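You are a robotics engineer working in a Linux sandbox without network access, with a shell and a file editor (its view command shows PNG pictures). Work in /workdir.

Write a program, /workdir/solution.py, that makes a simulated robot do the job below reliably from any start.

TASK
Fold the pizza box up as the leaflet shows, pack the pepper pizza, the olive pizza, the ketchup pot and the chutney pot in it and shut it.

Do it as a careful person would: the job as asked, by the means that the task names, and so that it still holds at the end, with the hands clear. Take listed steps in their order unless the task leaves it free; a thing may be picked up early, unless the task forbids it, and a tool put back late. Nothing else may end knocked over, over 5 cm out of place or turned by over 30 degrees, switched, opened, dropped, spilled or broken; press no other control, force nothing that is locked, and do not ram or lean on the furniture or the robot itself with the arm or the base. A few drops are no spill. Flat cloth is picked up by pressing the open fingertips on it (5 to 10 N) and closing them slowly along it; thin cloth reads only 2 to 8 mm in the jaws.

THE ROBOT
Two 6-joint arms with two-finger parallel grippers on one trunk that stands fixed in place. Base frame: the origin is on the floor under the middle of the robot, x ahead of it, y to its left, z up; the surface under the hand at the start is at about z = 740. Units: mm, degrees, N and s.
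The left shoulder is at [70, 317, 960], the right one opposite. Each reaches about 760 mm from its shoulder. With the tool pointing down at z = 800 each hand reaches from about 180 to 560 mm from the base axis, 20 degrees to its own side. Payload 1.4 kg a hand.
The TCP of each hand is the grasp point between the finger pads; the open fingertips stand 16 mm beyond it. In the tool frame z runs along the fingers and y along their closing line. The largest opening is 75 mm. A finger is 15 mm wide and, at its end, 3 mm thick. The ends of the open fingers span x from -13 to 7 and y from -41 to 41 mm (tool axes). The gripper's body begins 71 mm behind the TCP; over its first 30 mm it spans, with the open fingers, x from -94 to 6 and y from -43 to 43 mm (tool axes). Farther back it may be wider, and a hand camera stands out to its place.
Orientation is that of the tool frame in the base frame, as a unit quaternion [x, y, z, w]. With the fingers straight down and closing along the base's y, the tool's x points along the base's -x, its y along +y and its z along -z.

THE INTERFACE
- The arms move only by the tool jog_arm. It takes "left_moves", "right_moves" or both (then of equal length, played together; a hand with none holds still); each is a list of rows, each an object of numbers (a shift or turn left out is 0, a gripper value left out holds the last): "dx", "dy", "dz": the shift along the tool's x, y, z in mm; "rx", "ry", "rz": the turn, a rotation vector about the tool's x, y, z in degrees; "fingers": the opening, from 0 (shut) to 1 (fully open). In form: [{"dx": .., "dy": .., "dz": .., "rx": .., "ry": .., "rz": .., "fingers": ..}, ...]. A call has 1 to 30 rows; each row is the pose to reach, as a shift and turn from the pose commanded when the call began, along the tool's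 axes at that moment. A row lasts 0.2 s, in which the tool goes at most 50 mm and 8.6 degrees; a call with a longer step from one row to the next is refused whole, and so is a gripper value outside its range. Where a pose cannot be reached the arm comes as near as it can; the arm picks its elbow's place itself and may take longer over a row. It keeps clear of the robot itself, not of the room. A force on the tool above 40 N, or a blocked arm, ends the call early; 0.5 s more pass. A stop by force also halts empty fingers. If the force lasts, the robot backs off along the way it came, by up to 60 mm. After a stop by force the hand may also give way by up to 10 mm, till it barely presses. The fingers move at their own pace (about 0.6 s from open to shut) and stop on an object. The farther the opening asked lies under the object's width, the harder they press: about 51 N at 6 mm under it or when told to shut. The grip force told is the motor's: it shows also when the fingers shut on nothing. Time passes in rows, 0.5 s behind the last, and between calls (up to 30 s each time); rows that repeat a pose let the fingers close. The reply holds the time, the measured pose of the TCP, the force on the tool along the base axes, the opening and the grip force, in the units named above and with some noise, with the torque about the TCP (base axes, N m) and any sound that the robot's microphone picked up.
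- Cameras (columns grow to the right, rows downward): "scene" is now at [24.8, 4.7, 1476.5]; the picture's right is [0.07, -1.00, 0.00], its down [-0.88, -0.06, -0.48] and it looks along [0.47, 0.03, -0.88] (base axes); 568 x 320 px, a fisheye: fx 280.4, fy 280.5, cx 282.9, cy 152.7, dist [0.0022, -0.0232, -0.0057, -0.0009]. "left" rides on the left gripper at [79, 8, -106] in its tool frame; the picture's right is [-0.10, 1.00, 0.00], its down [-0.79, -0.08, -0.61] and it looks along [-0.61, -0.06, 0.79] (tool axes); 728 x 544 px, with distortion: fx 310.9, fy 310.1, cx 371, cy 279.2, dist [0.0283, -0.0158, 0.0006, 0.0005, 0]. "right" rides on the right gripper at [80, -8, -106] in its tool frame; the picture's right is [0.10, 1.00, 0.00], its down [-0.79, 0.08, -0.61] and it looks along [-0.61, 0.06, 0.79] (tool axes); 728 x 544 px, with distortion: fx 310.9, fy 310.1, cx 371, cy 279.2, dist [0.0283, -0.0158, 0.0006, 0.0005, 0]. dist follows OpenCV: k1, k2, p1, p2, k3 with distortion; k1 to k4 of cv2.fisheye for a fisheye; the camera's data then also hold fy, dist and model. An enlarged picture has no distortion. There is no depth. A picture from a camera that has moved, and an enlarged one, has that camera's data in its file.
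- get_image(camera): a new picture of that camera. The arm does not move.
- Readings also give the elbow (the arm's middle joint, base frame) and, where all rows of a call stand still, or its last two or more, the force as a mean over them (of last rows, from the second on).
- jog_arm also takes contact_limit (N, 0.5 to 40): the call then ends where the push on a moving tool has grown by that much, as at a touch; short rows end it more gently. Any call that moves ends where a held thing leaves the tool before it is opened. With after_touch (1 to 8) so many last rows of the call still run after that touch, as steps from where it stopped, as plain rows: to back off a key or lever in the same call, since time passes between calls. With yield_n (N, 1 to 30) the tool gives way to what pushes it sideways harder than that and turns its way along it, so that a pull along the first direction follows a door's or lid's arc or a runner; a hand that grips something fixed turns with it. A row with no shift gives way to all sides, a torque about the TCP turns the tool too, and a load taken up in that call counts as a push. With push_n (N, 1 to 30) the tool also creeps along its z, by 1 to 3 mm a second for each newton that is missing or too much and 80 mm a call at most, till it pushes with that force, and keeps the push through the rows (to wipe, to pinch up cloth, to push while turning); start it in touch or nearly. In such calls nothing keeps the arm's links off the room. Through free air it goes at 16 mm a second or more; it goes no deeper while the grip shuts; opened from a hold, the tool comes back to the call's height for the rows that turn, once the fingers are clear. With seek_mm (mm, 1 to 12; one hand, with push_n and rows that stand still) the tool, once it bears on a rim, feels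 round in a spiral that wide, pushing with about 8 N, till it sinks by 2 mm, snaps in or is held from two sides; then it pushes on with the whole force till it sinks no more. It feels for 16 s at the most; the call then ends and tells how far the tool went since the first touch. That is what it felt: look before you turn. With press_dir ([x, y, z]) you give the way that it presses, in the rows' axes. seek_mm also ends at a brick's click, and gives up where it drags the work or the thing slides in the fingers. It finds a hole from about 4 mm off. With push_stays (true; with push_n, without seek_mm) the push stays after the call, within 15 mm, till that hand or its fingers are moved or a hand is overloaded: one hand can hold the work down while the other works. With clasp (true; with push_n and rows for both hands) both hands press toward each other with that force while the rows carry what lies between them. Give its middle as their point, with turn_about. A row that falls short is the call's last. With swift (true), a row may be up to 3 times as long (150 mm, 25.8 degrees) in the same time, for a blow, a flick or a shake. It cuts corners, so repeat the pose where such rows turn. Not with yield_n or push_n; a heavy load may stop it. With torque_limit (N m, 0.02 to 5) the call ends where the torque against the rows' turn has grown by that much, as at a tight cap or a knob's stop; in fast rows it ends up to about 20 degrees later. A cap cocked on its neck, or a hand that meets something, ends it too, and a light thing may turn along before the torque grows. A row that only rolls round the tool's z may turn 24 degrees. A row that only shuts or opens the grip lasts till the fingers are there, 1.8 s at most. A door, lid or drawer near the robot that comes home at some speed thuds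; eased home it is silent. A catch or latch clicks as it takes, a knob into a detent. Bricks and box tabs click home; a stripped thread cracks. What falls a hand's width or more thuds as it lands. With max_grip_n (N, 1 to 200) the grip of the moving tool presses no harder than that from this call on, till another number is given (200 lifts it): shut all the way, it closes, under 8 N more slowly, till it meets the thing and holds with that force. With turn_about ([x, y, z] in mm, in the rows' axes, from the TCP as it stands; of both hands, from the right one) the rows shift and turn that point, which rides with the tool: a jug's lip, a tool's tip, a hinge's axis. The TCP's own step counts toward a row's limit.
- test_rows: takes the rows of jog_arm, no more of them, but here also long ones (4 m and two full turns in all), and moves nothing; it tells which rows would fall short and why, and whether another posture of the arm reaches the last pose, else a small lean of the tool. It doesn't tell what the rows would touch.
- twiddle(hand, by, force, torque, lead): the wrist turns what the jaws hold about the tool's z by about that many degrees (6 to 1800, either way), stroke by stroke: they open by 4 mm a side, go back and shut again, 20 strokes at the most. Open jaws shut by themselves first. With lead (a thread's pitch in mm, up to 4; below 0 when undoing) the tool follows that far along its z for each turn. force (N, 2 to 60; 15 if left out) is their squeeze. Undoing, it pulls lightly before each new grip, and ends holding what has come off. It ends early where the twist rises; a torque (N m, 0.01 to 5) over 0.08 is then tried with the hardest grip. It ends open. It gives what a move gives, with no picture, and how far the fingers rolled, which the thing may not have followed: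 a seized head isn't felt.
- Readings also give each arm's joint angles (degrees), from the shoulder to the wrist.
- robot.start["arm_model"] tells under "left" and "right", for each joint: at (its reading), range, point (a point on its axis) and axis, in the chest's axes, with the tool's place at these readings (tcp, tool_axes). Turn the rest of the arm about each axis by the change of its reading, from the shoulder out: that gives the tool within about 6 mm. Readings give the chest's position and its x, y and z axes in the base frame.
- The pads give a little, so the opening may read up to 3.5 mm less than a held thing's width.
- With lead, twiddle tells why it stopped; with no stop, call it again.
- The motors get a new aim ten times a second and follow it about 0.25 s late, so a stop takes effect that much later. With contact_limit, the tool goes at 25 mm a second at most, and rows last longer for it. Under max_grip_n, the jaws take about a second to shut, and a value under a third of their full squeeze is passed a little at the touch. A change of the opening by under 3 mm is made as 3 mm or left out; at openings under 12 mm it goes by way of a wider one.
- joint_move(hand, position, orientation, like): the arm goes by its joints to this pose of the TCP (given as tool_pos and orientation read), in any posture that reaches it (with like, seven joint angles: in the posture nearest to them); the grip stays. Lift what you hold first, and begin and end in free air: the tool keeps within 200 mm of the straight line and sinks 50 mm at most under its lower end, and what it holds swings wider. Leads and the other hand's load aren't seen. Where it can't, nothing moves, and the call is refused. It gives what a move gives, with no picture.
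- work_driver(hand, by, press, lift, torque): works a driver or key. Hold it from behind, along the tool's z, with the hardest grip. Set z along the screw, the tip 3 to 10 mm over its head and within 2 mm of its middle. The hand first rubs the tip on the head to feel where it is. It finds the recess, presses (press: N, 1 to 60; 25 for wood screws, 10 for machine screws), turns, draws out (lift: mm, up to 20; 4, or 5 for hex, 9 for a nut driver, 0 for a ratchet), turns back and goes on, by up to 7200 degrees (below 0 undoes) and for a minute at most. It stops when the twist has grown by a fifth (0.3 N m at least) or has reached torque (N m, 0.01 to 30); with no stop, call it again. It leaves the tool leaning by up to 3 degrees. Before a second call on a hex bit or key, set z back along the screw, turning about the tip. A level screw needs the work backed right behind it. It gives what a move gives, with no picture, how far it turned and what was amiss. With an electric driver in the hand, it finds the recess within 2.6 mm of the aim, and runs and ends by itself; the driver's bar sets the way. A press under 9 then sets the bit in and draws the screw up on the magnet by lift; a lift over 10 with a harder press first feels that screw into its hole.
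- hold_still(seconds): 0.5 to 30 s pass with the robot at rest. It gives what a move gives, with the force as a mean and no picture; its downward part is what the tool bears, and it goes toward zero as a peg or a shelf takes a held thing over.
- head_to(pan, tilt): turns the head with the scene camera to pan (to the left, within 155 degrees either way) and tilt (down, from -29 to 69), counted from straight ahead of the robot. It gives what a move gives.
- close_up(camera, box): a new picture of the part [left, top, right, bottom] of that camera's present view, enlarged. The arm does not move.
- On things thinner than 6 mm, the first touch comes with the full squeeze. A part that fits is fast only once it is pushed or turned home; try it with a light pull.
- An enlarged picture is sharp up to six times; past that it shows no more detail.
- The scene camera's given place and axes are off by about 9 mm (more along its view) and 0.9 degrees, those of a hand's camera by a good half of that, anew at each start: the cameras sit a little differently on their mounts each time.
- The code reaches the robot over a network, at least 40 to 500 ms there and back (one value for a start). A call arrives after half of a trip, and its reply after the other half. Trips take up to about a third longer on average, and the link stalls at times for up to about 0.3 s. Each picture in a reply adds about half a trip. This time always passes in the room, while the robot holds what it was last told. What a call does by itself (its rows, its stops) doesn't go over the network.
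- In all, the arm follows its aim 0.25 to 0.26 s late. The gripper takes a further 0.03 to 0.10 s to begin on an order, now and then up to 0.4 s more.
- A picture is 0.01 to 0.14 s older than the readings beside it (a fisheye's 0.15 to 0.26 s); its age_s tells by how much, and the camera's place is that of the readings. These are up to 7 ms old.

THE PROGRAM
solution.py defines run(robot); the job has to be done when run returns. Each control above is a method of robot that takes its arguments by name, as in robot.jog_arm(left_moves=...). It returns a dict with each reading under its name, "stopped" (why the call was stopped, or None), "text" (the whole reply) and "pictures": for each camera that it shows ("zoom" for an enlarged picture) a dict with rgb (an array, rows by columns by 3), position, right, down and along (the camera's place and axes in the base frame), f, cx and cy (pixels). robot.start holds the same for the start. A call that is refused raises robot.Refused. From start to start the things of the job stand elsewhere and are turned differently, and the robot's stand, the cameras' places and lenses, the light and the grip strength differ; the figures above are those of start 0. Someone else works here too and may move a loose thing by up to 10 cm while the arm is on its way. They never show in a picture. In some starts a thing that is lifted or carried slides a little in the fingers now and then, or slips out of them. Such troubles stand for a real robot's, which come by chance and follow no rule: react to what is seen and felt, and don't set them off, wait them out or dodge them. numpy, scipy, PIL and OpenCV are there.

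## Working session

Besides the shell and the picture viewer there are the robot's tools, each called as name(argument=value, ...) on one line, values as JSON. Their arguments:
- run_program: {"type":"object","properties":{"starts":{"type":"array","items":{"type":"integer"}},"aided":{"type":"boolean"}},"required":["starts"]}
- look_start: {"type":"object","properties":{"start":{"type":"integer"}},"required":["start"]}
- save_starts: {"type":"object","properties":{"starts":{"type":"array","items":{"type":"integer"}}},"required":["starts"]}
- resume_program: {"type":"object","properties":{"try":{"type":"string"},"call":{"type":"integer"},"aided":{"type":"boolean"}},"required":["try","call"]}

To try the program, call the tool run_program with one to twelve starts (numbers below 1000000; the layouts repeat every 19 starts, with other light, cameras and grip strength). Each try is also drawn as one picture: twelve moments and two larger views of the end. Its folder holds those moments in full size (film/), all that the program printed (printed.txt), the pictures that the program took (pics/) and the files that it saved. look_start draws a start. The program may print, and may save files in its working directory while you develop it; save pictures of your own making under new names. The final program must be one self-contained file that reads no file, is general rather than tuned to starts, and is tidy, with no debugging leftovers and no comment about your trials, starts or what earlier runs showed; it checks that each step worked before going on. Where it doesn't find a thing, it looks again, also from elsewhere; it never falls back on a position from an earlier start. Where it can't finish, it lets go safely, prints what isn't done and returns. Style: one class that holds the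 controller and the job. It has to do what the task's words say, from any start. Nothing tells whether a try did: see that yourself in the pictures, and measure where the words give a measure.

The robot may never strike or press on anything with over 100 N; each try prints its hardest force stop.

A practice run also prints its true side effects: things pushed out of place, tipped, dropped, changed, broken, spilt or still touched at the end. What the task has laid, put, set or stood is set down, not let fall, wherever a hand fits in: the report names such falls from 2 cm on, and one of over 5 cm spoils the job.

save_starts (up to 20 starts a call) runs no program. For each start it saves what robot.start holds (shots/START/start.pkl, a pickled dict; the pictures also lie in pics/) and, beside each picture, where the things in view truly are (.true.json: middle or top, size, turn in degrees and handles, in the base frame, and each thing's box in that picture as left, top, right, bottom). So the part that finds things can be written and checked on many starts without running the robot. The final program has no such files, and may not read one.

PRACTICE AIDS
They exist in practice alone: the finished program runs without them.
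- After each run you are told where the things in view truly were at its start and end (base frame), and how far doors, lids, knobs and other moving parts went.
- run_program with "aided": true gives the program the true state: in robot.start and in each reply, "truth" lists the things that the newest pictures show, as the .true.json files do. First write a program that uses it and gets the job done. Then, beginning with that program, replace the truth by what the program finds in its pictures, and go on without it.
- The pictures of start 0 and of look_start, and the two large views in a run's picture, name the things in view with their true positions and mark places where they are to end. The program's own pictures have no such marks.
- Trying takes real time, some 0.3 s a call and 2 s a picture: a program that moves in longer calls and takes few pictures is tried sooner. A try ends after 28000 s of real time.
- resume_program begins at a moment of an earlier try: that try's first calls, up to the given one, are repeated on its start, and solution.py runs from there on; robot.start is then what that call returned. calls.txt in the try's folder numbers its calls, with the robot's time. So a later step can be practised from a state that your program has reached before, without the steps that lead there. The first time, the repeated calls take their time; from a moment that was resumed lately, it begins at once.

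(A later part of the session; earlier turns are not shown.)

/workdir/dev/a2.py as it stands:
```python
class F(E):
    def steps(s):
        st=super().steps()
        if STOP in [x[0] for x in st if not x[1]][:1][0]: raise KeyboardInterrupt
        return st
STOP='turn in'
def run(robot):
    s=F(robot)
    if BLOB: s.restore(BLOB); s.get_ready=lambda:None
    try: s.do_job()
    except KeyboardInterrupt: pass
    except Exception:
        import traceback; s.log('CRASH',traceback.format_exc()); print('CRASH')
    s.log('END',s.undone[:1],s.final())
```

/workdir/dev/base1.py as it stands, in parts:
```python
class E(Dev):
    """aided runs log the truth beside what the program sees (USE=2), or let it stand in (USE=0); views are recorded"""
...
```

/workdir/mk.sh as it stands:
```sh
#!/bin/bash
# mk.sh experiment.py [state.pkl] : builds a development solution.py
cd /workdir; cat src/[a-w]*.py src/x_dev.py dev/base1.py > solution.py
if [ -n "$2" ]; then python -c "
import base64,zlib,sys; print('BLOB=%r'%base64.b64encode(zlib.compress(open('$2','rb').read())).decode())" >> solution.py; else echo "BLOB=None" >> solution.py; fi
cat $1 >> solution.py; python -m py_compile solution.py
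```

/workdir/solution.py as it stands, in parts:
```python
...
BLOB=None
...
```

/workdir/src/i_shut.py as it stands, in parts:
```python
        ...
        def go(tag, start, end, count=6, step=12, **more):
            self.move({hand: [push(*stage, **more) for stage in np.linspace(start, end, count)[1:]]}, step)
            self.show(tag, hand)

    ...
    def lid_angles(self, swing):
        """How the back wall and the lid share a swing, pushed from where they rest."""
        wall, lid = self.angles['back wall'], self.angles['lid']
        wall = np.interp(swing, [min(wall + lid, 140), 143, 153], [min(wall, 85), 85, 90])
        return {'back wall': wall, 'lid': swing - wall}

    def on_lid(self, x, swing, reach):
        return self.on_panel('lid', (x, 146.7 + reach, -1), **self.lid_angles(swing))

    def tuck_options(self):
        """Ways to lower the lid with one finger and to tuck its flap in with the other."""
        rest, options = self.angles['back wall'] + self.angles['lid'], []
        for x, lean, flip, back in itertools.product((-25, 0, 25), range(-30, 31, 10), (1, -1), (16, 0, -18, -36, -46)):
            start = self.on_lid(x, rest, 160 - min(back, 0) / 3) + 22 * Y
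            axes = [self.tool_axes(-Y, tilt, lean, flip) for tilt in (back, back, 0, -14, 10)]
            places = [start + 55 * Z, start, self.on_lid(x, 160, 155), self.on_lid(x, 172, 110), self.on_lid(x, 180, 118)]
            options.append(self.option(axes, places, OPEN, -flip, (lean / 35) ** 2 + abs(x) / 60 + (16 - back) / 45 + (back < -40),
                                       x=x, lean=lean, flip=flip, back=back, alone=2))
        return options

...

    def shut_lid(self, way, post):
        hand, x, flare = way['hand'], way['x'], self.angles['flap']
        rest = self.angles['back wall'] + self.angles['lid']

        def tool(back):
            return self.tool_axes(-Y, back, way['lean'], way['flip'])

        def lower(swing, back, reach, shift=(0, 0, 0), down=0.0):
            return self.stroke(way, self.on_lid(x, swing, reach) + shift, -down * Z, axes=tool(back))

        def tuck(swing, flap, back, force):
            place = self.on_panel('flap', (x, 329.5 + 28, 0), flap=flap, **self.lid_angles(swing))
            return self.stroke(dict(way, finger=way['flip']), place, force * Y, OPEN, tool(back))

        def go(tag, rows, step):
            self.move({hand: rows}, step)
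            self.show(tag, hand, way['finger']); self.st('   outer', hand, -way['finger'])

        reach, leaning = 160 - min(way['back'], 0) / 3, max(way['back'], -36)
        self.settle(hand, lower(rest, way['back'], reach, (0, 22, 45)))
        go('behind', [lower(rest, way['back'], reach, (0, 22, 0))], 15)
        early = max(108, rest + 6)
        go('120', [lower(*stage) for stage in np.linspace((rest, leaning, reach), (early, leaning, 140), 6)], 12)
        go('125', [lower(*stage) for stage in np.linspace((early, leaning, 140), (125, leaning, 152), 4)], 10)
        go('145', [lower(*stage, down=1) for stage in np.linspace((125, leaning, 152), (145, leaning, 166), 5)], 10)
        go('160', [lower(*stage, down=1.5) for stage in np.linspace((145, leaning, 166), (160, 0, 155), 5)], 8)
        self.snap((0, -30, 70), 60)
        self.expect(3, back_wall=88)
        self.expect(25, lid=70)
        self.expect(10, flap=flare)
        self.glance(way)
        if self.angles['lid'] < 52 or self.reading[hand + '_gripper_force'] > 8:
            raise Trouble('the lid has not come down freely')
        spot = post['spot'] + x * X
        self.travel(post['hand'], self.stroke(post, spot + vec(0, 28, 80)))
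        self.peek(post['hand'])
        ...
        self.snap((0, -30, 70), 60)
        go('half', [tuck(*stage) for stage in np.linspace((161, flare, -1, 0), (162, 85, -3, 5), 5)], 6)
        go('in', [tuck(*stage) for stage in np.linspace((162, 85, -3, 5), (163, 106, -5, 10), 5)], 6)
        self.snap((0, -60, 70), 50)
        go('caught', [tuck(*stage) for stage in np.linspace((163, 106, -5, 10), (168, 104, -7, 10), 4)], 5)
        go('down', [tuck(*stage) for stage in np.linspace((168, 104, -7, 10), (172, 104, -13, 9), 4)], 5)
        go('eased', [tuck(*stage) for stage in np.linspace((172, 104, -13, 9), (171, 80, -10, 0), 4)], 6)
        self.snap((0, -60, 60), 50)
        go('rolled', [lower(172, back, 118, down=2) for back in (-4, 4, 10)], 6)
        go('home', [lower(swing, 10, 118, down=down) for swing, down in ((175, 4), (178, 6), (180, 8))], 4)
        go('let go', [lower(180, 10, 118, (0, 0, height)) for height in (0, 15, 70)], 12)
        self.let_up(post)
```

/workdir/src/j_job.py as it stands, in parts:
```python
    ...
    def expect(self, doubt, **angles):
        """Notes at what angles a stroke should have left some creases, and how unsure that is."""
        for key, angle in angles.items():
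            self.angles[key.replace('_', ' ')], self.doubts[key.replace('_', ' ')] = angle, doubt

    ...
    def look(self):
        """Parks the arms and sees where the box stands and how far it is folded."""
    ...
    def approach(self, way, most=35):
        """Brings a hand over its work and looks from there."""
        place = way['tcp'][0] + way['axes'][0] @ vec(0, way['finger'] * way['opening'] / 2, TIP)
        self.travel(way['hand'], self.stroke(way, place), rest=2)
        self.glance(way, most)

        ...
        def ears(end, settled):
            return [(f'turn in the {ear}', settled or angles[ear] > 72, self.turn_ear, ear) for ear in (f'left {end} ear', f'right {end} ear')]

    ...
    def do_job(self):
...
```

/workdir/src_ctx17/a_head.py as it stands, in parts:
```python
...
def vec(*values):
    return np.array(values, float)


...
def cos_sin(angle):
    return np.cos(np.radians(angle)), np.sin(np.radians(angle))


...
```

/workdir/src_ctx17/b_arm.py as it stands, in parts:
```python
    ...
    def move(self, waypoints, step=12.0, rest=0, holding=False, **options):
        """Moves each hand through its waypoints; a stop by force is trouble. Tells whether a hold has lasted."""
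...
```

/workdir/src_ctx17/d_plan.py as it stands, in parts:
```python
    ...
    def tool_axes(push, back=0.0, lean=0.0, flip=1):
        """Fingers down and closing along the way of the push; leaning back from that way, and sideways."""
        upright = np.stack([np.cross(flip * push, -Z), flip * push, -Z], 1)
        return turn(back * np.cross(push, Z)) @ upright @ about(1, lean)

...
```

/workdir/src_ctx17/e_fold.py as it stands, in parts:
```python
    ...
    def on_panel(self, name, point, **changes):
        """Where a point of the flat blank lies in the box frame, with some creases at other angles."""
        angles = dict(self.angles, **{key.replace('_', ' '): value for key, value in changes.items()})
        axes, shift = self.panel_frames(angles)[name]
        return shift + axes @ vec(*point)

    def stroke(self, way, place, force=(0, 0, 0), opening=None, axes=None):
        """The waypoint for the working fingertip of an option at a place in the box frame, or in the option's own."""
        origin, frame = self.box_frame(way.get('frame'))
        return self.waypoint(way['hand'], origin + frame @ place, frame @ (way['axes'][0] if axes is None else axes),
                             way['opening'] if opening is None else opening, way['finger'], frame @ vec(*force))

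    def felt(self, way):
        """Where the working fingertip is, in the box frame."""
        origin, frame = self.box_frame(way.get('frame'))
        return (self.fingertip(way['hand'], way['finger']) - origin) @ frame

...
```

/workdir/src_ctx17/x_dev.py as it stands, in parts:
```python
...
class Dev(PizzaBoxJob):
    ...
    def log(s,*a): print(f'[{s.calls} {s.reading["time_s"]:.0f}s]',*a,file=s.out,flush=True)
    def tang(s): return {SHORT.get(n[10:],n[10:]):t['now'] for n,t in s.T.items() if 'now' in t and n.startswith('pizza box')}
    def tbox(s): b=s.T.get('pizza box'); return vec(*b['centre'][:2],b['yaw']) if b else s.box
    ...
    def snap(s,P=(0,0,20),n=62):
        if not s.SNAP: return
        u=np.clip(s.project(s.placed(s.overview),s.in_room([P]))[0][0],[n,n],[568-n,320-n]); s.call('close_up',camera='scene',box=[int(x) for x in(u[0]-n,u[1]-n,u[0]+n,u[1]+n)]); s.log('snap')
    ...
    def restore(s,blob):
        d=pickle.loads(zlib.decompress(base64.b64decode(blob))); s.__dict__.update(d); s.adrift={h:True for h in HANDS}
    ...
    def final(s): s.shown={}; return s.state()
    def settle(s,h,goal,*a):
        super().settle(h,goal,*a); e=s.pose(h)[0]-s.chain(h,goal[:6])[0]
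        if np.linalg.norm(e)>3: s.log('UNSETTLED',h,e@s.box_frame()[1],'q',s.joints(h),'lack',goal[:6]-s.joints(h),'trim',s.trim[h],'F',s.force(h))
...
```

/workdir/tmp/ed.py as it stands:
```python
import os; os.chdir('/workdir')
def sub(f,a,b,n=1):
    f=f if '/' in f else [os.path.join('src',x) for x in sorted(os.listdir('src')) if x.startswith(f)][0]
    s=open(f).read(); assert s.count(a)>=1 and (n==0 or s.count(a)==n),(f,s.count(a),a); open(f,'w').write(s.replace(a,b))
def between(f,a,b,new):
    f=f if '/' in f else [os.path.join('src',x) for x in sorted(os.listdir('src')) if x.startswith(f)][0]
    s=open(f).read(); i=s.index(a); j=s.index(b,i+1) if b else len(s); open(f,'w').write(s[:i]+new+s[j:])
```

resume_program(try="086_start82", call=287, aided=true)

```text
start 82: the program ran to its end; ended at 581 s after 36 calls; force stops 1, the hardest at 40 N; side effects: none; picture: runs/087_start82/film.png
truly, at the start (base frame, mm): pizza box middle [341.0, -292.0, 741.0], turned 178.0 degrees; pepper pizza middle [463.0, 51.0, 755.0], turned 167.0 degrees; pizza box inside top [341.0, -294.0, 743.0], turned 178.0 degrees; olive pizza middle [480.0, 136.0, 755.0], turned 171.0 degrees; ketchup pot middle [538.0, 235.0, 760.0], turned 169.0 degrees; chutney pot middle [463.0, 249.0, 760.0], turned 169.0 degrees; pizza box front wall middle [344.0, -171.0, 741.0], turned to -0.0 degrees (shut 90.0, open 0.0); pizza box wall top middle [345.0, -142.0, 741.0], turned to -0.0 degrees (shut 90.0, open 0.0); pizza box left front ear middle [471.0, -173.0, 741.0], turned to -0.0 degrees (shut 90.0, open 0.0); pizza box left side middle [467.0, -296.0, 741.0], turned to 0.0 degrees (shut 90.0, open 0.0); pizza box inner wall middle [346.0, -114.0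, 741.0], turned to 0.0 degrees (shut 90.0, open 0.0); pizza box right front ear middle [218.0, -166.0, 741.0], turned to -0.0 degrees (shut 90.0, open 0.0); pizza box right side middle [214.0, -289.0, 741.0], turned to 0.0 degrees (shut 90.0, open 0.0); pizza box back wall middle [337.0, -414.0, 741.0], turned to -0.0 degrees (shut 90.0, open 0.0); pizza box left back ear middle [464.0, -417.0, 741.0], turned to 0.0 degrees (shut 90.0, open 0.0); blue t-shirt middle [463.0, 499.0, 772.0], its own corners (two of the hem, then the upper outer ends) [[384.0, 495.0, 741.0], [456.0, 503.0, 741.0], [512.0, 401.0, 741.0], [408.0, 576.0, 741.0]], the middle of its top edge [547.0, 477.0, 745.0], 20% lying open
truly, at the end (base frame, mm): pizza box middle [418.0, -238.0, 742.0], turned 146.0 degrees; pepper pizza middle [463.0, 51.0, 755.0], turned 167.0 degrees; pizza box inside top [417.0, -239.0, 743.0], turned 146.0 degrees; olive pizza middle [480.0, 136.0, 755.0], turned 171.0 degrees; ketchup pot middle [538.0, 235.0, 760.0], turned 169.0 degrees; chutney pot middle [463.0, 249.0, 760.0], turned 169.0 degrees; pizza box lid flap middle [223.0, -528.0, 742.0], turned to 0.0 degrees (shut 90.0, open 0.0); pizza box right lid wing middle [186.0, -373.0, 742.0], turned to 0.0 degrees (shut 90.0, open 0.0); pizza box lid middle [285.0, -435.0, 742.0], turned to -0.0 degrees (shut 90.0, open 0.0); pizza box right back ear middle [257.0, -272.0, 767.0], turned to -27.9 degrees (shut 90.0, open 0.0); pizza box left lid wing middle [380.0, -503.0, 742.0], turned to 0.0 degrees (shut 90.0, open 0.0); pizza box back wall middle [350.0, -339.0, 742.0], turned to 0.0 degrees (shut 90.0, open 0.0); blue t-shirt middle [463.0, 499.0, 772.0], its own corners (two of the hem, then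 the upper outer ends) [[384.0, 495.0, 741.0], [456.0, 503.0, 741.0], [512.0, 401.0, 741.0], [408.0, 576.0, 741.0]], the middle of its top edge [547.0, 477.0, 745.0], 20% lying open; pizza box left back ear middle [452.0, -398.0, 768.0], turned to -40.8 degrees (shut 90.0, open 0.0)
truly, parts that move: pizza box front wall turns from 90 (shut) to 0 (open) degrees: -0 at the start, -0 to 0.2 on the way, 0.1 at the end; pizza box wall top turns from 90 (shut) to 0 (open) degrees: -0 at the start, -0 to -0 on the way, -0 at the end; pizza box left front ear turns from 90 (shut) to 0 (open) degrees: -0 at the start, -72.9 to -0 on the way, -40.5 at the end; pizza box left side turns from 90 (shut) to 0 (open) degrees: 0 at the start, 0 to 159.1 on the way, 94.7 at the end; pizza box inner wall turns from 90 (shut) to 0 (open) degrees: 0 at the start, 0 to 0 on the way, -0 at the end; pizza box right front ear turns from 90 (shut) to 0 (open) degrees: -0 at the start, -46.1 to 0.1 on the way, -24.5 at the end; pizza box right side turns from 90 (shut) to 0 (open) degrees: 0 at the start, 0 to 152.5 on the way, 90.9 at the end; pizza box back wall turns from 90 (shut) to 0 (open) degrees: -0 at the start, -0.2 to 1 on the way, 0 at the end
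```

```bash
cd /workdir; tmp/g 087_start82 0 2000 'plan|swing|LOOKED|rest|dwell|TROU' 150 | head -30; sed -i "s/^STOP=.*/STOP='nothing'/" dev/a2.py; ./mk.sh dev/a2.py runs/086_start78/state_1442_raise_the_back_wall.pkl
```

```text
290 LOOKED fold the right side LFE=-40 LS=95 RS=47 LBE=-41 box[418 -238 146] SEEN RS48 LS96 LFE-42 LBE-41
290 plan fold the right side 0.2 l{'back': 32, 'lean': 13, 'flip': -1} r{'spot': [-15.0, 62.0, 3.0]} box [416.4 -236.6 146.9]
309 swing 48 l [127.3 -49.6 30.1] F [1.5 0.6 2.7] w 41.6 g 0.4 RS=53 box[418 -238 146]
310 swing 62 l [117.2 -49.8 35.8] F [8.9 -2.3 2.2] w 41.6 g 0.7 RS=68 box[418 -238 146]
311 swing 76 l [105.1 -50.2 41.3] F [5.4 -0.9 0.3] w 39.2 g 1.0 RS=86 box[418 -238 146]
312 swing 130 l [77.6 -50.8 33 ] F [11.8 -1.1 3.7] w 38.9 g 1.1 RS=127 box[418 -238 146]
313 swing 140 l [72.7 -52.5 24.1] F [6.2 2.2 10.5] w 38.6 g 0.0 RFE=-10 RS=140 RBE=-10 box[418 -238 146]
314 swing 157 l [69.9 -50.9 15.2] F [9.2 -2.2 18.4] w 38.6 g 0.0 RFE=-43 RS=151 RBE=-43 box[418 -238 146]
315 dwell z20 l [69.5 -51 14.9] F [4.5 -0.1 18.3] w 38.3 g 0.2 RFE=-46 RBE=-52 box[418 -238 146]
316 rest l [107.3 -47.8 81.6] F [-0 -0.1 -4.4] w 38.9 g 0.0 RFE=-24 RS=91 RBE=-28 box[418 -238 146]
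323 LOOKED fold the right side LFE=-40 LS=95 RFE=-24 RS=91 LBE=-41 RBE=-28 box[418 -238 146] SEEN RS91 RFE-24 RBE-28 LS96 LFE-42 LBE-41
```

resume_program(try="086_start78", call=1442, aided=true)

```text
start 78: the program ran to its end; ended at 3175 s after 128 calls; force stops 0; side effects: none; picture: runs/088_start78/film.png
truly, at the start (base frame, mm): pizza box middle [480.0, -288.0, 741.0], turned 166.0 degrees; pepper pizza middle [434.0, 250.0, 755.0], turned 25.0 degrees; pizza box inside top [479.0, -290.0, 743.0], turned 166.0 degrees; olive pizza middle [473.0, 173.0, 755.0], turned 29.0 degrees; ketchup pot middle [487.0, 60.0, 760.0], turned 27.0 degrees; chutney pot middle [555.0, 94.0, 760.0], turned 27.0 degrees; pizza box right front ear middle [387.0, -138.0, 741.0], turned to -0.0 degrees (shut 90.0, open 0.0); pizza box right side middle [357.0, -257.0, 741.0], turned to 0.0 degrees (shut 90.0, open 0.0); pizza box front wall middle [510.0, -170.0, 741.0], turned to -0.0 degrees (shut 90.0, open 0.0); pizza box wall top middle [517.0, -143.0, 741.0], turned to -0.0 degrees (shut 90.0, open 0.0); pizza box inner wall middle [524.0, -116.0, 741.0], turned to 0.0 degrees (shut 90.0, open 0.0); pizza box right back ear middle [327.0, -375.0, 741.0], turned to 0.0 degrees (shut 90.0, open 0.0); pizza box back wall middle [450.0, -406.0, 741.0], turned to -0.0 degrees (shut 90.0, open 0.0); pizza box left front ear middle [633.0, -200.0, 741.0], turned to -0.0 degrees (shut 90.0, open 0.0); pizza box left side middle [603.0, -319.0, 741.0], turned to 0.0 degrees (shut 90.0, open 0.0); blue t-shirt middle [563.0, 499.0, 772.0], its own corners (two of the hem, then the upper outer ends) [[484.0, 495.0, 741.0], [556.0, 503.0, 741.0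], [612.0, 401.0, 741.0], [508.0, 576.0, 741.0]], the middle of its top edge [647.0, 477.0, 745.0], 20% lying open
truly, at the end (base frame, mm): pizza box middle [408.0, -128.0, 741.0], turned 163.0 degrees; olive pizza middle [440.0, -106.0, 754.0], turned -17.0 degrees; chutney pot middle [360.0, -77.0, 759.0], turned 27.0 degrees
truly, parts that move: pizza box right front ear turns from 90 (shut) to 0 (open) degrees: -0 at the start, -59.7 to 144.2 on the way, 89.6 at the end; pizza box right side turns from 90 (shut) to 0 (open) degrees: 0 at the start, 0 to 155 on the way, 89.6 at the end; pizza box front wall turns from 90 (shut) to 0 (open) degrees: -0 at the start, -0 to 91.3 on the way, 89.5 at the end; pizza box wall top turns from 90 (shut) to 0 (open) degrees: -0 at the start, -0.1 to 98.3 on the way, 80.9 at the end; pizza box inner wall turns from 90 (shut) to 0 (open) degrees: 0 at the start, -1.6 to 108 on the way, 98.2 at the end; pizza box right back ear turns from 90 (shut) to 0 (open) degrees: 0 at the start, -59.7 to 143.7 on the way, 89.5 at the end; pizza box back wall turns from 90 (shut) to 0 (open) degrees: -0 at the start, -1.9 to 90.5 on the way, 87.7 at the end; pizza box left front ear turns from 90 (shut) to 0 (open) degrees: -0 at the start, -76.1 to 144.3 on the way, 89.6 at the end
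shut the lid: the box is not as it was
shut the lid: the box is not as it was
CRASH
```

```bash
cd /workdir; tmp/g 088_start78 1442 2000 'plan|\] (behind|120|125|145|160|hold|half|in|caught|down|eased|rolled|home|STOPPED|let go|TROUBLE|LOOKED|slid|place) ' 160; tail -22 runs/088_start78/log.txt | cut -c1-200 | grep -A30 CRASH
```

```text
1444 LOOKED raise the back wall RFE=90 RS=89 FW=90 WT=81 IW=98 RBE=86 BW=44 LFE=90 LS=89 RW=96 L=31 F=56 LBE=86 LW=98 box[403 -117 172] SEEN FW90 WT84 IW96 BW43
1444 place shut the lid 3.12 3.12 [410.2 -122.4 171.3] box [410.2 -122.4 171.4]
1444 plan shut the lid 3.12 l{'x': 0, 'lean': -30, 'flip': 1, 'back': -46} r{'spot': [0.0, 107.0, 0.0], 'lean': 0, 'flip': 1} box [410.2 -122.4 171.4]
1451 behind l [-0.4 201.4 204.9] F [-0.1 -0.3 3 ] w 74.5 g 0.1 box[403 -117 172]
1452 120 l [-6.7 85.3 188.5] F [-4.3 5.2 2.8] w 74.8 g 1.2 BW=42 L=68 box[403 -117 172]
1453 125 l [-6.5 31 180.5] F [-6.8 6.1 1.3] w 74.8 g 0.8 RBE=111 L=63 box[403 -112 173]
1454 145 l [-12.5 -17.7 174.8] F [-4.3 6.1 5.1] w 75.0 g 2.7 RBE=120 box[414 -71 168]
1455 160 l [-18 -6.9 135.3] F [4.5 0.4 12.6] w 75.0 g 2.5 RBE=125 BW=65 L=61 F=72 LBE=123 box[419 -66 167]
1457 TROUBLE Trouble('the box is not as it was')
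1464 LOOKED shut the lid RFE=90 RS=89 FW=90 WT=81 IW=98 RBE=128 BW=65 LFE=90 LS=89 RW=99 L=35 F=58 LBE=88 LW=100 box[420 -66 168] SEEN FW90 WT84 IW96 BW41 L39 F
1477 LOOKED put the tray back RFE=90 RS=89 FW=90 WT=81 IW=98 RBE=86 BW=45 LFE=90 LS=89 RW=99 L=35 F=58 LBE=88 LW=100 box[416 -74 166] SEEN FW90 WT84 IW96 BW41 L
1477 place shut the lid 1.89 1.89 [424.6 -78.8 164.9] box [424.6 -78.8 164.9]
1477 plan shut the lid 1.89 l{'x': 0, 'lean': -30, 'flip': 1, 'back': -36} r{'spot': [0.0, 107.0, 0.0], 'lean': 0, 'flip': 1} box [424.6 -78.8 164.9]
1484 behind l [1.8 186.6 206.3] F [-7.2 5.9 1.2] w 74.5 g 0.1 LBE=86 box[416 -74 166]
1485 120 l [-1.4 85.3 191.5] F [-5.5 4.2 2.7] w 74.8 g 0.0 L=63 box[416 -74 166]
1486 125 l [-1.5 29.5 181.5] F [-8.7 4.4 -1.3] w 74.5 g 0.7 L=59 box[416 -74 166]
1487 145 l [-6.3 -22.3 174 ] F [-3 3.8 6.1] w 75.0 g 2.3 box[432 -32 160]
1488 160 l [-14.8 -6.9 139.5] F [7.1 1.4 10.8] w 75.0 g 3.0 BW=70 box[435 -34 160]
1490 TROUBLE Trouble('the box is not as it was')
1497 LOOKED shut the lid RFE=90 RS=90 FW=90 WT=81 IW=98 RBE=86 BW=62 LFE=90 LS=90 RW=99 L=46 F=58 LBE=88 LW=100 box[435 -34 160] SEEN FW90 WT84 IW96 BW40 L40 F5
1509 LOOKED put the tray back RFE=90 RS=90 FW=90 WT=81 IW=98 RBE=87 BW=62 LFE=90 LS=90 RW=99 L=34 F=58 LBE=88 LW=100 box[411 -79 147] SEEN FW90 WT84 IW96 BW40 L
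1509 place shut the lid inf 5.09 [411.5 -132.2 161.3] box [419.5 -84.8 146.1]
1520 slid l [100.6 -54.1 31.1] F [6.7 -6 -0.3] w 2.5 g 21.5 BW=44 box[407 -127 163]
1525 plan shut the lid 2.46 l{'x': 25, 'lean': -30, 'flip': 1, 'back': -36} r{'spot': [0.0, 107.0, 0.0], 'lean': 0, 'flip': 1} box [414.8 -131.9 161.9]
1537 behind l [27.1 191.6 195.2] F [-10.9 11.8 0.4] w 73.6 g 0.0 box[407 -127 163]
1538 120 l [24.8 79.7 177.7] F [-8.1 5.6 0.6] w 73.6 g 0.1 BW=58 L=54 box[407 -127 163]
1539 125 l [24.8 25.4 173.4] F [-8.5 5.1 -0.1] w 73.6 g 0.0 RBE=88 L=52 box[407 -127 163]
1540 145 l [27.6 -35.4 144 ] F [-7.3 2.6 -1.4] w 73.6 g 0.0 L=56 box[407 -127 163]
1541 160 l [23.5 -42 111.7] F [5.7 -2.8 0 ] w 73.6 g 0.7 L=67 box[407 -127 163]
1553 hold r [23.8 107.6 -1.9] F [1.6 2 22.1] w 0.0 g 10.4 RBE=90 BW=90 LBE=90 box[407 -127 163]
1555 half l [25.9 -8 90.9] F [-0.4 -2.4 3.5] w 73.6 g 1.2 BW=86 L=76 F=81 box[407 -129 163]
1556 in l [26.2 8.2 90.1] F [1.7 -7.3 4.3] w 74.1 g 2.8 F=114 box[407 -129 163]
1558 caught l [24.9 5 78.5] F [1.4 -4.9 4.1] w 74.1 g 3.4 L=81 F=112 box[407 -129 162]
1559 down l [24.5 1.9 69.5] F [-7.5 -0.3 -2.3] w 73.8 g 1.9 L=86 box[407 -130 162]
1560 eased l [21.2 -12.5 69.6] F [-6.1 5.6 -2.4] w 73.6 g 0.4 F=92 box[407 -130 162]
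1562 rolled l [25.7 -13.9 71.1] F [7 -4.6 1.5] w 73.6 g 0.5 box[407 -129 162]
1563 home l [33.5 -23.4 49.8] F [6.9 -4.3 6.6] w 73.4 g 0.0 BW=88 L=94 F=86 box[407 -129 162]
1564 let go l [23.9 -19.6 121.4] F [-0.7 0.9 -3.2] w 73.6 g 0.1 box[407 -129 162]
1570 LOOKED shut the lid RFE=90 RS=90 FW=90 WT=81 IW=98 RBE=90 BW=88 LFE=90 LS=90 RW=99 L=94 F=85 LBE=90 LW=100 box[408 -128 163] SEEN FW90 WT84 IW96 BW87 L94 F
[1570 3172s] CRASH Traceback (most recent call last):
  File "solution.py", line 2528, in run
    try: s.do_job()
         ~~~~~~~~^^
  File "solution.py", line 2417, in do_job
    self.work()
    ~~~~~~~~~^^
  File "solution.py", line 2398, in work
    left = [step for step in self.steps() if not step[1]]
                             ~~~~~~~~~~^^
  File "solution.py", line 2522, in steps
    if STOP in [x[0] for x in st if not x[1]][:1][0]: raise KeyboardInterrupt
               ~~~~~~~~~~~~~~~~~~~~~~~~~~~~~~~~~~^^^
IndexError: list index out of range

[1570 3172s] END ['shut the lid'] RFE=90 RS=90 FW=90 WT=81 IW=98 RBE=90 BW=88 LFE=90 LS=90 RW=99 L=94 F=85 LBE=90 LW=100 box[ 408. -128.  163.]
```

```bash
cd /workdir; sed -i "s/if STOP in \[x\[0\] for x in st if not x\[1\]\]\[:1\]\[0\]/if STOP in ([x[0] for x in st if not x[1]]+[''])[0]/" dev/a2.py; cat > dev/l1.py <<'E'
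def run(robot):
    s=E(robot); s.restore(BLOB); s.look()
    opts=s.tuck_options(); rest=s.angles['back wall']+s.angles['lid']; hand='left'
    def pick(**k): return dict([o for o in opts if all(o[a]==b for a,b in k.items())][0],hand=hand)
    way=pick(x=0,lean=-30,flip=1,back=-46); s.doubts.update({'back wall':6,'lid':6}); s.approach(way,0.1); fr=way['frame']
    for back0,back1,d0,d1 in [(-46,-36,26,10),(-46,-36,16,16),(-46,-46,26,8),(-46,-36,20,6),(-46,-24,26,12)]:
        def lower(swing,back,depth,shift=(0,0,0)):
            c,sn=cos_sin(max(swing,90-back))
            return s.stroke(way,s.on_lid(0,swing,183)-depth*vec(0,c,sn)+shift,axes=s.tool_axes(-Y,back,way['lean'],1))
        s.settle(hand,lower(rest,back0,d0,(0,14,14)))
        s.log('VARIANT',back0,back1,d0,d1)
        path=np.linspace((rest,back0,d0),(122,back1,d1),10)
        for part in np.array_split(path,3):
            s.move({hand:[lower(*p) for p in part]},10); s.shown={}; s.log('at',part[-1],s.felt(way),{k:round(s.tang()[k]) for k in('back wall','lid','flap')},[k for k in('back wall','lid') if k in s.fresh],s.tbox())
        s.move({hand:[lower(*p,(0,5,5)) for p in path[::-1]]+[lower(rest,back0,d0,(0,14,14))]},15)
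    s.log('END')
E
./mk.sh dev/l1.py runs/086_start78/state_1442_raise_the_back_wall.pkl
```

```text
(no output)
```

resume_program(try="086_start78", call=1442, aided=true)

```text
start 78: the program ran to its end; ended at 2975 s after 42 calls; force stops 0; side effects: none; picture: runs/089_start78/film.png
truly, at the start (base frame, mm): pizza box middle [480.0, -288.0, 741.0], turned 166.0 degrees; pepper pizza middle [434.0, 250.0, 755.0], turned 25.0 degrees; pizza box inside top [479.0, -290.0, 743.0], turned 166.0 degrees; olive pizza middle [473.0, 173.0, 755.0], turned 29.0 degrees; ketchup pot middle [487.0, 60.0, 760.0], turned 27.0 degrees; chutney pot middle [555.0, 94.0, 760.0], turned 27.0 degrees; pizza box right front ear middle [387.0, -138.0, 741.0], turned to -0.0 degrees (shut 90.0, open 0.0); pizza box right side middle [357.0, -257.0, 741.0], turned to 0.0 degrees (shut 90.0, open 0.0); pizza box front wall middle [510.0, -170.0, 741.0], turned to -0.0 degrees (shut 90.0, open 0.0); pizza box wall top middle [517.0, -143.0, 741.0], turned to -0.0 degrees (shut 90.0, open 0.0); pizza box inner wall middle [524.0, -116.0, 741.0], turned to 0.0 degrees (shut 90.0, open 0.0); pizza box right back ear middle [327.0, -375.0, 741.0], turned to 0.0 degrees (shut 90.0, open 0.0); pizza box back wall middle [450.0, -406.0, 741.0], turned to -0.0 degrees (shut 90.0, open 0.0); pizza box left front ear middle [633.0, -200.0, 741.0], turned to -0.0 degrees (shut 90.0, open 0.0); pizza box left side middle [603.0, -319.0, 741.0], turned to 0.0 degrees (shut 90.0, open 0.0); blue t-shirt middle [563.0, 499.0, 772.0], its own corners (two of the hem, then the upper outer ends) [[484.0, 495.0, 741.0], [556.0, 503.0, 741.0], [612.0, 401.0, 741.0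], [508.0, 576.0, 741.0]], the middle of its top edge [647.0, 477.0, 745.0], 20% lying open
truly, at the end (base frame, mm): pizza box middle [404.0, -117.0, 741.0], turned 173.0 degrees; pepper pizza middle [418.0, -161.0, 754.0], turned -7.0 degrees; pizza box inside top [403.0, -119.0, 743.0], turned 173.0 degrees; olive pizza middle [431.0, -90.0, 754.0], turned -7.0 degrees; ketchup pot middle [338.0, -148.0, 759.0], turned 36.0 degrees; chutney pot middle [347.0, -77.0, 759.0], turned 38.0 degrees; pizza box lid flap middle [383.0, -282.0, 968.0], turned to 56.1 degrees (shut 90.0, open 0.0); pizza box lid middle [384.0, -272.0, 864.0], turned to 31.9 degrees (shut 90.0, open 0.0); pizza box right lid wing middle [292.0, -242.0, 873.0], turned to 96.5 degrees (shut 90.0, open 0.0); pizza box left lid wing middle [480.0, -266.0, 873.0], turned to 97.7 degrees (shut 90.0, open 0.0); pizza box back wall middle [389.0, -231.0, 759.0], turned to 43.3 degrees (shut 90.0, open 0.0); pizza box right back ear middle [318.0, -202.0, 767.0], turned to 85.8 degrees (shut 90.0, open 0.0); pizza box left back ear middle [465.0, -221.0, 767.0], turned to 85.4 degrees (shut 90.0, open 0.0); pizza box right side middle [302.0, -104.0, 767.0], turned to 89.2 degrees (shut 90.0, open 0.0); pizza box left side middle [505.0, -130.0, 767.0], turned to 88.9 degrees (shut 90.0, open 0.0); pizza box wall top middle [415.0, -24.0, 792.0], turned to 80.9 degrees (shut 90.0, open 0.0)
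truly, parts that move: pizza box right front ear turns from 90 (shut) to 0 (open) degrees: -0 at the start, -0 to 89.6 on the way, 89.6 at the end; pizza box right side turns from 90 (shut) to 0 (open) degrees: 0 at the start, 0 to 89.2 on the way, 89.2 at the end; pizza box front wall turns from 90 (shut) to 0 (open) degrees: -0 at the start, -0 to 89.5 on the way, 89.5 at the end; pizza box wall top turns from 90 (shut) to 0 (open) degrees: -0 at the start, -0 to 80.9 on the way, 80.9 at the end; pizza box inner wall turns from 90 (shut) to 0 (open) degrees: 0 at the start, 0 to 98.2 on the way, 98.2 at the end; pizza box right back ear turns from 90 (shut) to 0 (open) degrees: 0 at the start, 0 to 87.8 on the way, 85.8 at the end; pizza box back wall turns from 90 (shut) to 0 (open) degrees: -0 at the start, -0 to 66 on the way, 43.3 at the end; pizza box left front ear turns from 90 (shut) to 0 (open) degrees: -0 at the start, -0 to -0 on the way, -0 at the end
```

```bash
cd /workdir; tmp/g 089_start78 1442 2000 'VARIANT|\] at |STOPPED' 160
```

```text
1451 VARIANT -46 -36 26 10
1452 at [91.4 -42.7 20.7] [-4.4 142.8 206.4] {'back wall': 53, 'lid': 38, 'flap': 55} ['back wall', 'lid'] [403 -117 173]
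1453 at [106.7 -39.3 15.3] [-4.7 82.6 206.3] {'back wall': 64, 'lid': 41, 'flap': 55} ['back wall', 'lid'] [403 -117 173]
1454 at [122 -36 10] [-3.1 25.3 192.6] {'back wall': 64, 'lid': 46, 'flap': 55} ['back wall', 'lid'] [403 -117 173]
1460 VARIANT -46 -36 16 16
1461 at [91.4 -42.7 16 ] [0 134.9 210.8] {'back wall': 52, 'lid': 40, 'flap': 57} ['back wall', 'lid'] [403 -117 173]
1462 at [106.7 -39.3 16 ] [0.5 78.1 207 ] {'back wall': 65, 'lid': 42, 'flap': 57} ['back wall', 'lid'] [403 -117 173]
1463 at [122 -36 16] [2.2 24.9 189.3] {'back wall': 65, 'lid': 47, 'flap': 57} ['back wall', 'lid'] [403 -117 173]
1467 VARIANT -46 -46 26 8
1468 at [91.4 -46 20 ] [-0.9 140.1 202.6] {'back wall': 53, 'lid': 40, 'flap': 46} ['back wall', 'lid'] [404 -117 173]
1469 at [106.7 -46 14 ] [-1.4 79.7 203.7] {'back wall': 66, 'lid': 42, 'flap': 47} ['back wall', 'lid'] [404 -117 173]
1470 at [122 -46 8] [-1 22.3 192 ] {'back wall': 66, 'lid': 46, 'flap': 47} ['back wall', 'lid'] [404 -117 173]
1473 VARIANT -46 -36 20 6
1474 at [91.4 -42.7 15.3] [-0.2 134.7 211.2] {'back wall': 54, 'lid': 38, 'flap': 57} ['back wall', 'lid'] [404 -117 173]
1475 at [106.7 -39.3 10.7] [-0.3 73.8 210.2] {'back wall': 64, 'lid': 43, 'flap': 57} ['back wall', 'lid'] [404 -117 173]
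1476 at [122 -36 6] [0.6 19 197.9] {'back wall': 64, 'lid': 47, 'flap': 57} ['back wall', 'lid'] [404 -117 173]
1480 VARIANT -46 -24 26 12
1481 at [91.4 -38.7 21.3] [-1 141.3 204 ] {'back wall': 53, 'lid': 38, 'flap': 56} ['back wall', 'lid'] [404 -117 173]
1482 at [106.7 -31.3 16.7] [-0.2 81.6 204.6] {'back wall': 64, 'lid': 41, 'flap': 56} ['back wall', 'lid'] [404 -117 173]
1483 at [122 -24 12] [0.6 27 191.4] {'back wall': 64, 'lid': 46, 'flap': 56} ['back wall', 'lid'] [404 -117 173]
```

```bash
cd /workdir/tmp; cat > p19c.py <<'E'
from ed import *
between('i_','    def on_lid(self','    def tuck_options','''    def on_lid(self, x, swing, back, depth):
        """The place of a fingertip that lies on the lid, or leans over it, so far beyond its far edge."""
        return self.on_panel('lid', (x, 329.5, -1), **self.lid_angles(swing)) - depth * vec(0, *cos_sin(max(swing, 90 - back)))

''')
sub('i_',"start = self.on_lid(x, rest, 160 - min(back, 0) / 3) + 22 * Y","start = self.on_lid(x, rest, back, 24) + 17 * Y")
sub('i_',"self.on_lid(x, 160, 155), self.on_lid(x, 172, 110), self.on_lid(x, 180, 118)]","self.on_lid(x, 160, 0, 28), self.on_lid(x, 172, 0, 73), self.on_lid(x, 180, 0, 65)]")
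sub('i_','''    def shut_lid(self, way, post):
''','''    def shut_lid(self, way, post):
        """Lowers the lid and tucks its flap in. The finger slides outward along the lid at first: that draws the
        back wall up, so that the wings pass over the back ears."""
''')
sub('i_','''        def lower(swing, back, reach, shift=(0, 0, 0), down=0.0):
            return self.stroke(way, self.on_lid(x, swing, reach) + shift''','''        def lower(swing, back, depth, shift=(0, 0, 0), down=0.0):
            return self.stroke(way, self.on_lid(x, swing, back, depth) + shift''')
between('i_',"        reach, leaning = 160","        self.snap((0, -30, 70), 60)\n        self.expect(3",'''        leaning = max(way['back'], -36)
        self.settle(hand, lower(rest, way['back'], 24, (0, 17, 45)))
        go('behind', [lower(rest, way['back'], 24, (0, 17, 0))], 15)
        go('120', [lower(*stage) for stage in np.linspace((rest, way['back'], 24), (max(126, rest + 4), leaning, 12), 8)], 10)
        go('145', [lower(*stage, down=1) for stage in np.linspace((max(126, rest + 4), leaning, 12), (145, leaning, 17), 4)], 10)
        go('160', [lower(*stage, down=1.5) for stage in np.linspace((145, leaning, 17), (160, 0, 28), 5)], 8)
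''')
sub('i_',"lower(172, back, 118, down=2)","lower(172, back, 65, down=2)")
sub('i_',"lower(swing, 10, 118, down=down)","lower(swing, 10, 65, down=down)")
sub('i_',"lower(180, 10, 118, (0, 0, height))","lower(180, 10, 65, (0, 0, height))")
E
python p19c.py; cd ..; grep -n "on_lid" src/*.py | cut -c1-140; cat > dev/l2.py <<'E'
class F(E):
    def tuck_options(s):
        return [o for o in super().tuck_options() if s.tries['shut the lid'] or (o['lean'],o['flip'],o['back'])==(10,-1,-36)]
def run(robot):
    s=F(robot); s.restore(BLOB); s.get_ready=lambda:None
    try: s.do_job()
    except Exception:
        import traceback; s.log('CRASH',traceback.format_exc()); print('CRASH')
    s.log('END',s.undone[:1],s.final())
E
./mk.sh dev/l2.py runs/086_start78/state_1442_raise_the_back_wall.pkl
```

```text
src/i_shut.py:117:    def on_lid(self, x, swing, back, depth):
src/i_shut.py:125:            start = self.on_lid(x, rest, back, 24) + 17 * Y
src/i_shut.py:127:            places = [start + 55 * Z, start, self.on_lid(x, 160, 0, 28), self.on_lid(x, 172, 0, 73), self.on_lid(x, 180, 0
src/i_shut.py:148:            return self.stroke(way, self.on_lid(x, swing, back, depth) + shift, -down * Z, axes=tool(back))
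```

resume_program(try="086_start78", call=1442, aided=true)

```text
start 78: the program ran to its end; ended at 2997 s after 57 calls; force stops 0; side effects: none; picture: runs/090_start78/film.png
truly, at the start (base frame, mm): pizza box middle [480.0, -288.0, 741.0], turned 166.0 degrees; pepper pizza middle [434.0, 250.0, 755.0], turned 25.0 degrees; pizza box inside top [479.0, -290.0, 743.0], turned 166.0 degrees; olive pizza middle [473.0, 173.0, 755.0], turned 29.0 degrees; ketchup pot middle [487.0, 60.0, 760.0], turned 27.0 degrees; chutney pot middle [555.0, 94.0, 760.0], turned 27.0 degrees; pizza box right front ear middle [387.0, -138.0, 741.0], turned to -0.0 degrees (shut 90.0, open 0.0); pizza box right side middle [357.0, -257.0, 741.0], turned to 0.0 degrees (shut 90.0, open 0.0); pizza box front wall middle [510.0, -170.0, 741.0], turned to -0.0 degrees (shut 90.0, open 0.0); pizza box wall top middle [517.0, -143.0, 741.0], turned to -0.0 degrees (shut 90.0, open 0.0); pizza box inner wall middle [524.0, -116.0, 741.0], turned to 0.0 degrees (shut 90.0, open 0.0); pizza box right back ear middle [327.0, -375.0, 741.0], turned to 0.0 degrees (shut 90.0, open 0.0); pizza box back wall middle [450.0, -406.0, 741.0], turned to -0.0 degrees (shut 90.0, open 0.0); pizza box left front ear middle [633.0, -200.0, 741.0], turned to -0.0 degrees (shut 90.0, open 0.0); pizza box left side middle [603.0, -319.0, 741.0], turned to 0.0 degrees (shut 90.0, open 0.0); blue t-shirt middle [563.0, 499.0, 772.0], its own corners (two of the hem, then the upper outer ends) [[484.0, 495.0, 741.0], [556.0, 503.0, 741.0], [612.0, 401.0, 741.0], [508.0, 576.0, 741.0]], the middle of its top edge [647.0, 477.0, 745.0], 20% lying open
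truly, at the end (base frame, mm): pizza box middle [364.0, -82.0, 741.0], turned -171.0 degrees
truly, parts that move: pizza box right front ear turns from 90 (shut) to 0 (open) degrees: -0 at the start, -0 to 89.6 on the way, 89.6 at the end; pizza box right side turns from 90 (shut) to 0 (open) degrees: 0 at the start, 0 to 89.5 on the way, 89.5 at the end; pizza box front wall turns from 90 (shut) to 0 (open) degrees: -0 at the start, -0 to 89.5 on the way, 89.5 at the end; pizza box wall top turns from 90 (shut) to 0 (open) degrees: -0 at the start, -0 to 80.9 on the way, 80.9 at the end; pizza box inner wall turns from 90 (shut) to 0 (open) degrees: 0 at the start, 0 to 98.2 on the way, 98.2 at the end; pizza box right back ear turns from 90 (shut) to 0 (open) degrees: 0 at the start, 0 to 90.6 on the way, 90.5 at the end; pizza box back wall turns from 90 (shut) to 0 (open) degrees: -0 at the start, -0 to 90.5 on the way, 88.4 at the end; pizza box left front ear turns from 90 (shut) to 0 (open) degrees: -0 at the start, -0 to -0 on the way, -0 at the end
The box is folded, packed and shut.
```

```bash
cd /workdir; tmp/g 090_start78 1442 2000 'plan|\] (behind|120|125|145|160|hold|half|in|caught|down|eased|rolled|home|STOPPED|let go|TROUBLE|LOOKED|slid|place|CRASH) ' 150
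```

```text
1444 LOOKED raise the back wall RFE=90 RS=89 FW=90 WT=81 IW=98 RBE=86 BW=44 LFE=90 LS=89 RW=96 L=31 F=56 LBE=86 LW=98 box[403 -117 172] SEEN FW90 WT84
1444 place shut the lid inf 5.31 [369.4 -86.5 188.2] box [410.2 -122.5 171.3]
1455 slid l [102.6 -55 33.4] F [-4 8.5 -3.7] w 2.3 g 24.7 box[363 -81 -170] tilt1
1460 plan shut the lid 2.17 l{'x': 25, 'lean': 10, 'flip': -1, 'back': -36} r{'spot': [0.0, 107.0, 0.0], 'lean': 0, 'flip': 1} box [371 -86.5 188.9]
1467 behind l [26.7 210.5 188.1] F [-4.4 14.6 0.5] w 75.0 g 0.1 BW=40 box[363 -81 -170]
1468 120 l [22.3 11.9 187.9] F [-2.7 5.8 -0.6] w 75.0 g 0.0 RBE=89 L=47 F=53 box[363 -81 -170]
1469 145 l [24.4 -37.1 145 ] F [-1.5 4.8 -0.3] w 75.0 g 0.1 L=57 box[363 -81 -170]
1470 160 l [23.4 -38.3 109.3] F [1 -6.2 -0.5] w 75.0 g 0.0 L=67 box[363 -81 -170]
1481 hold r [23.5 107.5 -2.1] F [-3.6 1.5 23.3] w 0.0 g 10.7 BW=90 LBE=90 box[363 -81 -170]
1483 half l [22.3 -2.1 91.7] F [2.2 -5.7 2.8] w 75.0 g 0.1 BW=86 L=76 F=89 box[364 -83 -170]
1484 in l [22.7 11.7 91 ] F [5.3 -15.4 3.6] w 75.0 g 0.2 F=116 box[365 -83 -171]
1486 caught l [22.1 8.4 78.2] F [-0.3 -0.8 2.5] w 75.0 g 0.0 L=81 F=114 box[365 -84 -171]
1487 down l [22.1 6.5 71.9] F [-1.2 2.1 -0.7] w 75.0 g 0.1 L=85 box[365 -84 -171]
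1488 eased l [19.8 -9.2 70.6] F [0 0.1 -1.8] w 75.0 g 0.1 F=91 box[365 -84 -171]
1490 rolled l [22 -6.7 69.6] F [0.5 -5.7 1.9] w 75.0 g 0.1 box[365 -83 -171]
1491 home l [27 -19.5 49.8] F [-0.8 -0.3 3.4] w 75.0 g 0.0 RBE=91 BW=88 L=93 F=87 box[364 -82 -171]
1492 let go l [24.1 -16.7 118.2] F [-1.4 2.8 -3.2] w 75.0 g 0.1 box[364 -82 -171]
1499 LOOKED shut the lid RFE=90 RS=90 FW=90 WT=81 IW=98 RBE=90 BW=88 LFE=90 LS=90 RW=96 L=94 F=86 LBE=91 LW=98 box[364 -82 -171] SEEN FW90 WT84 IW96 B
```

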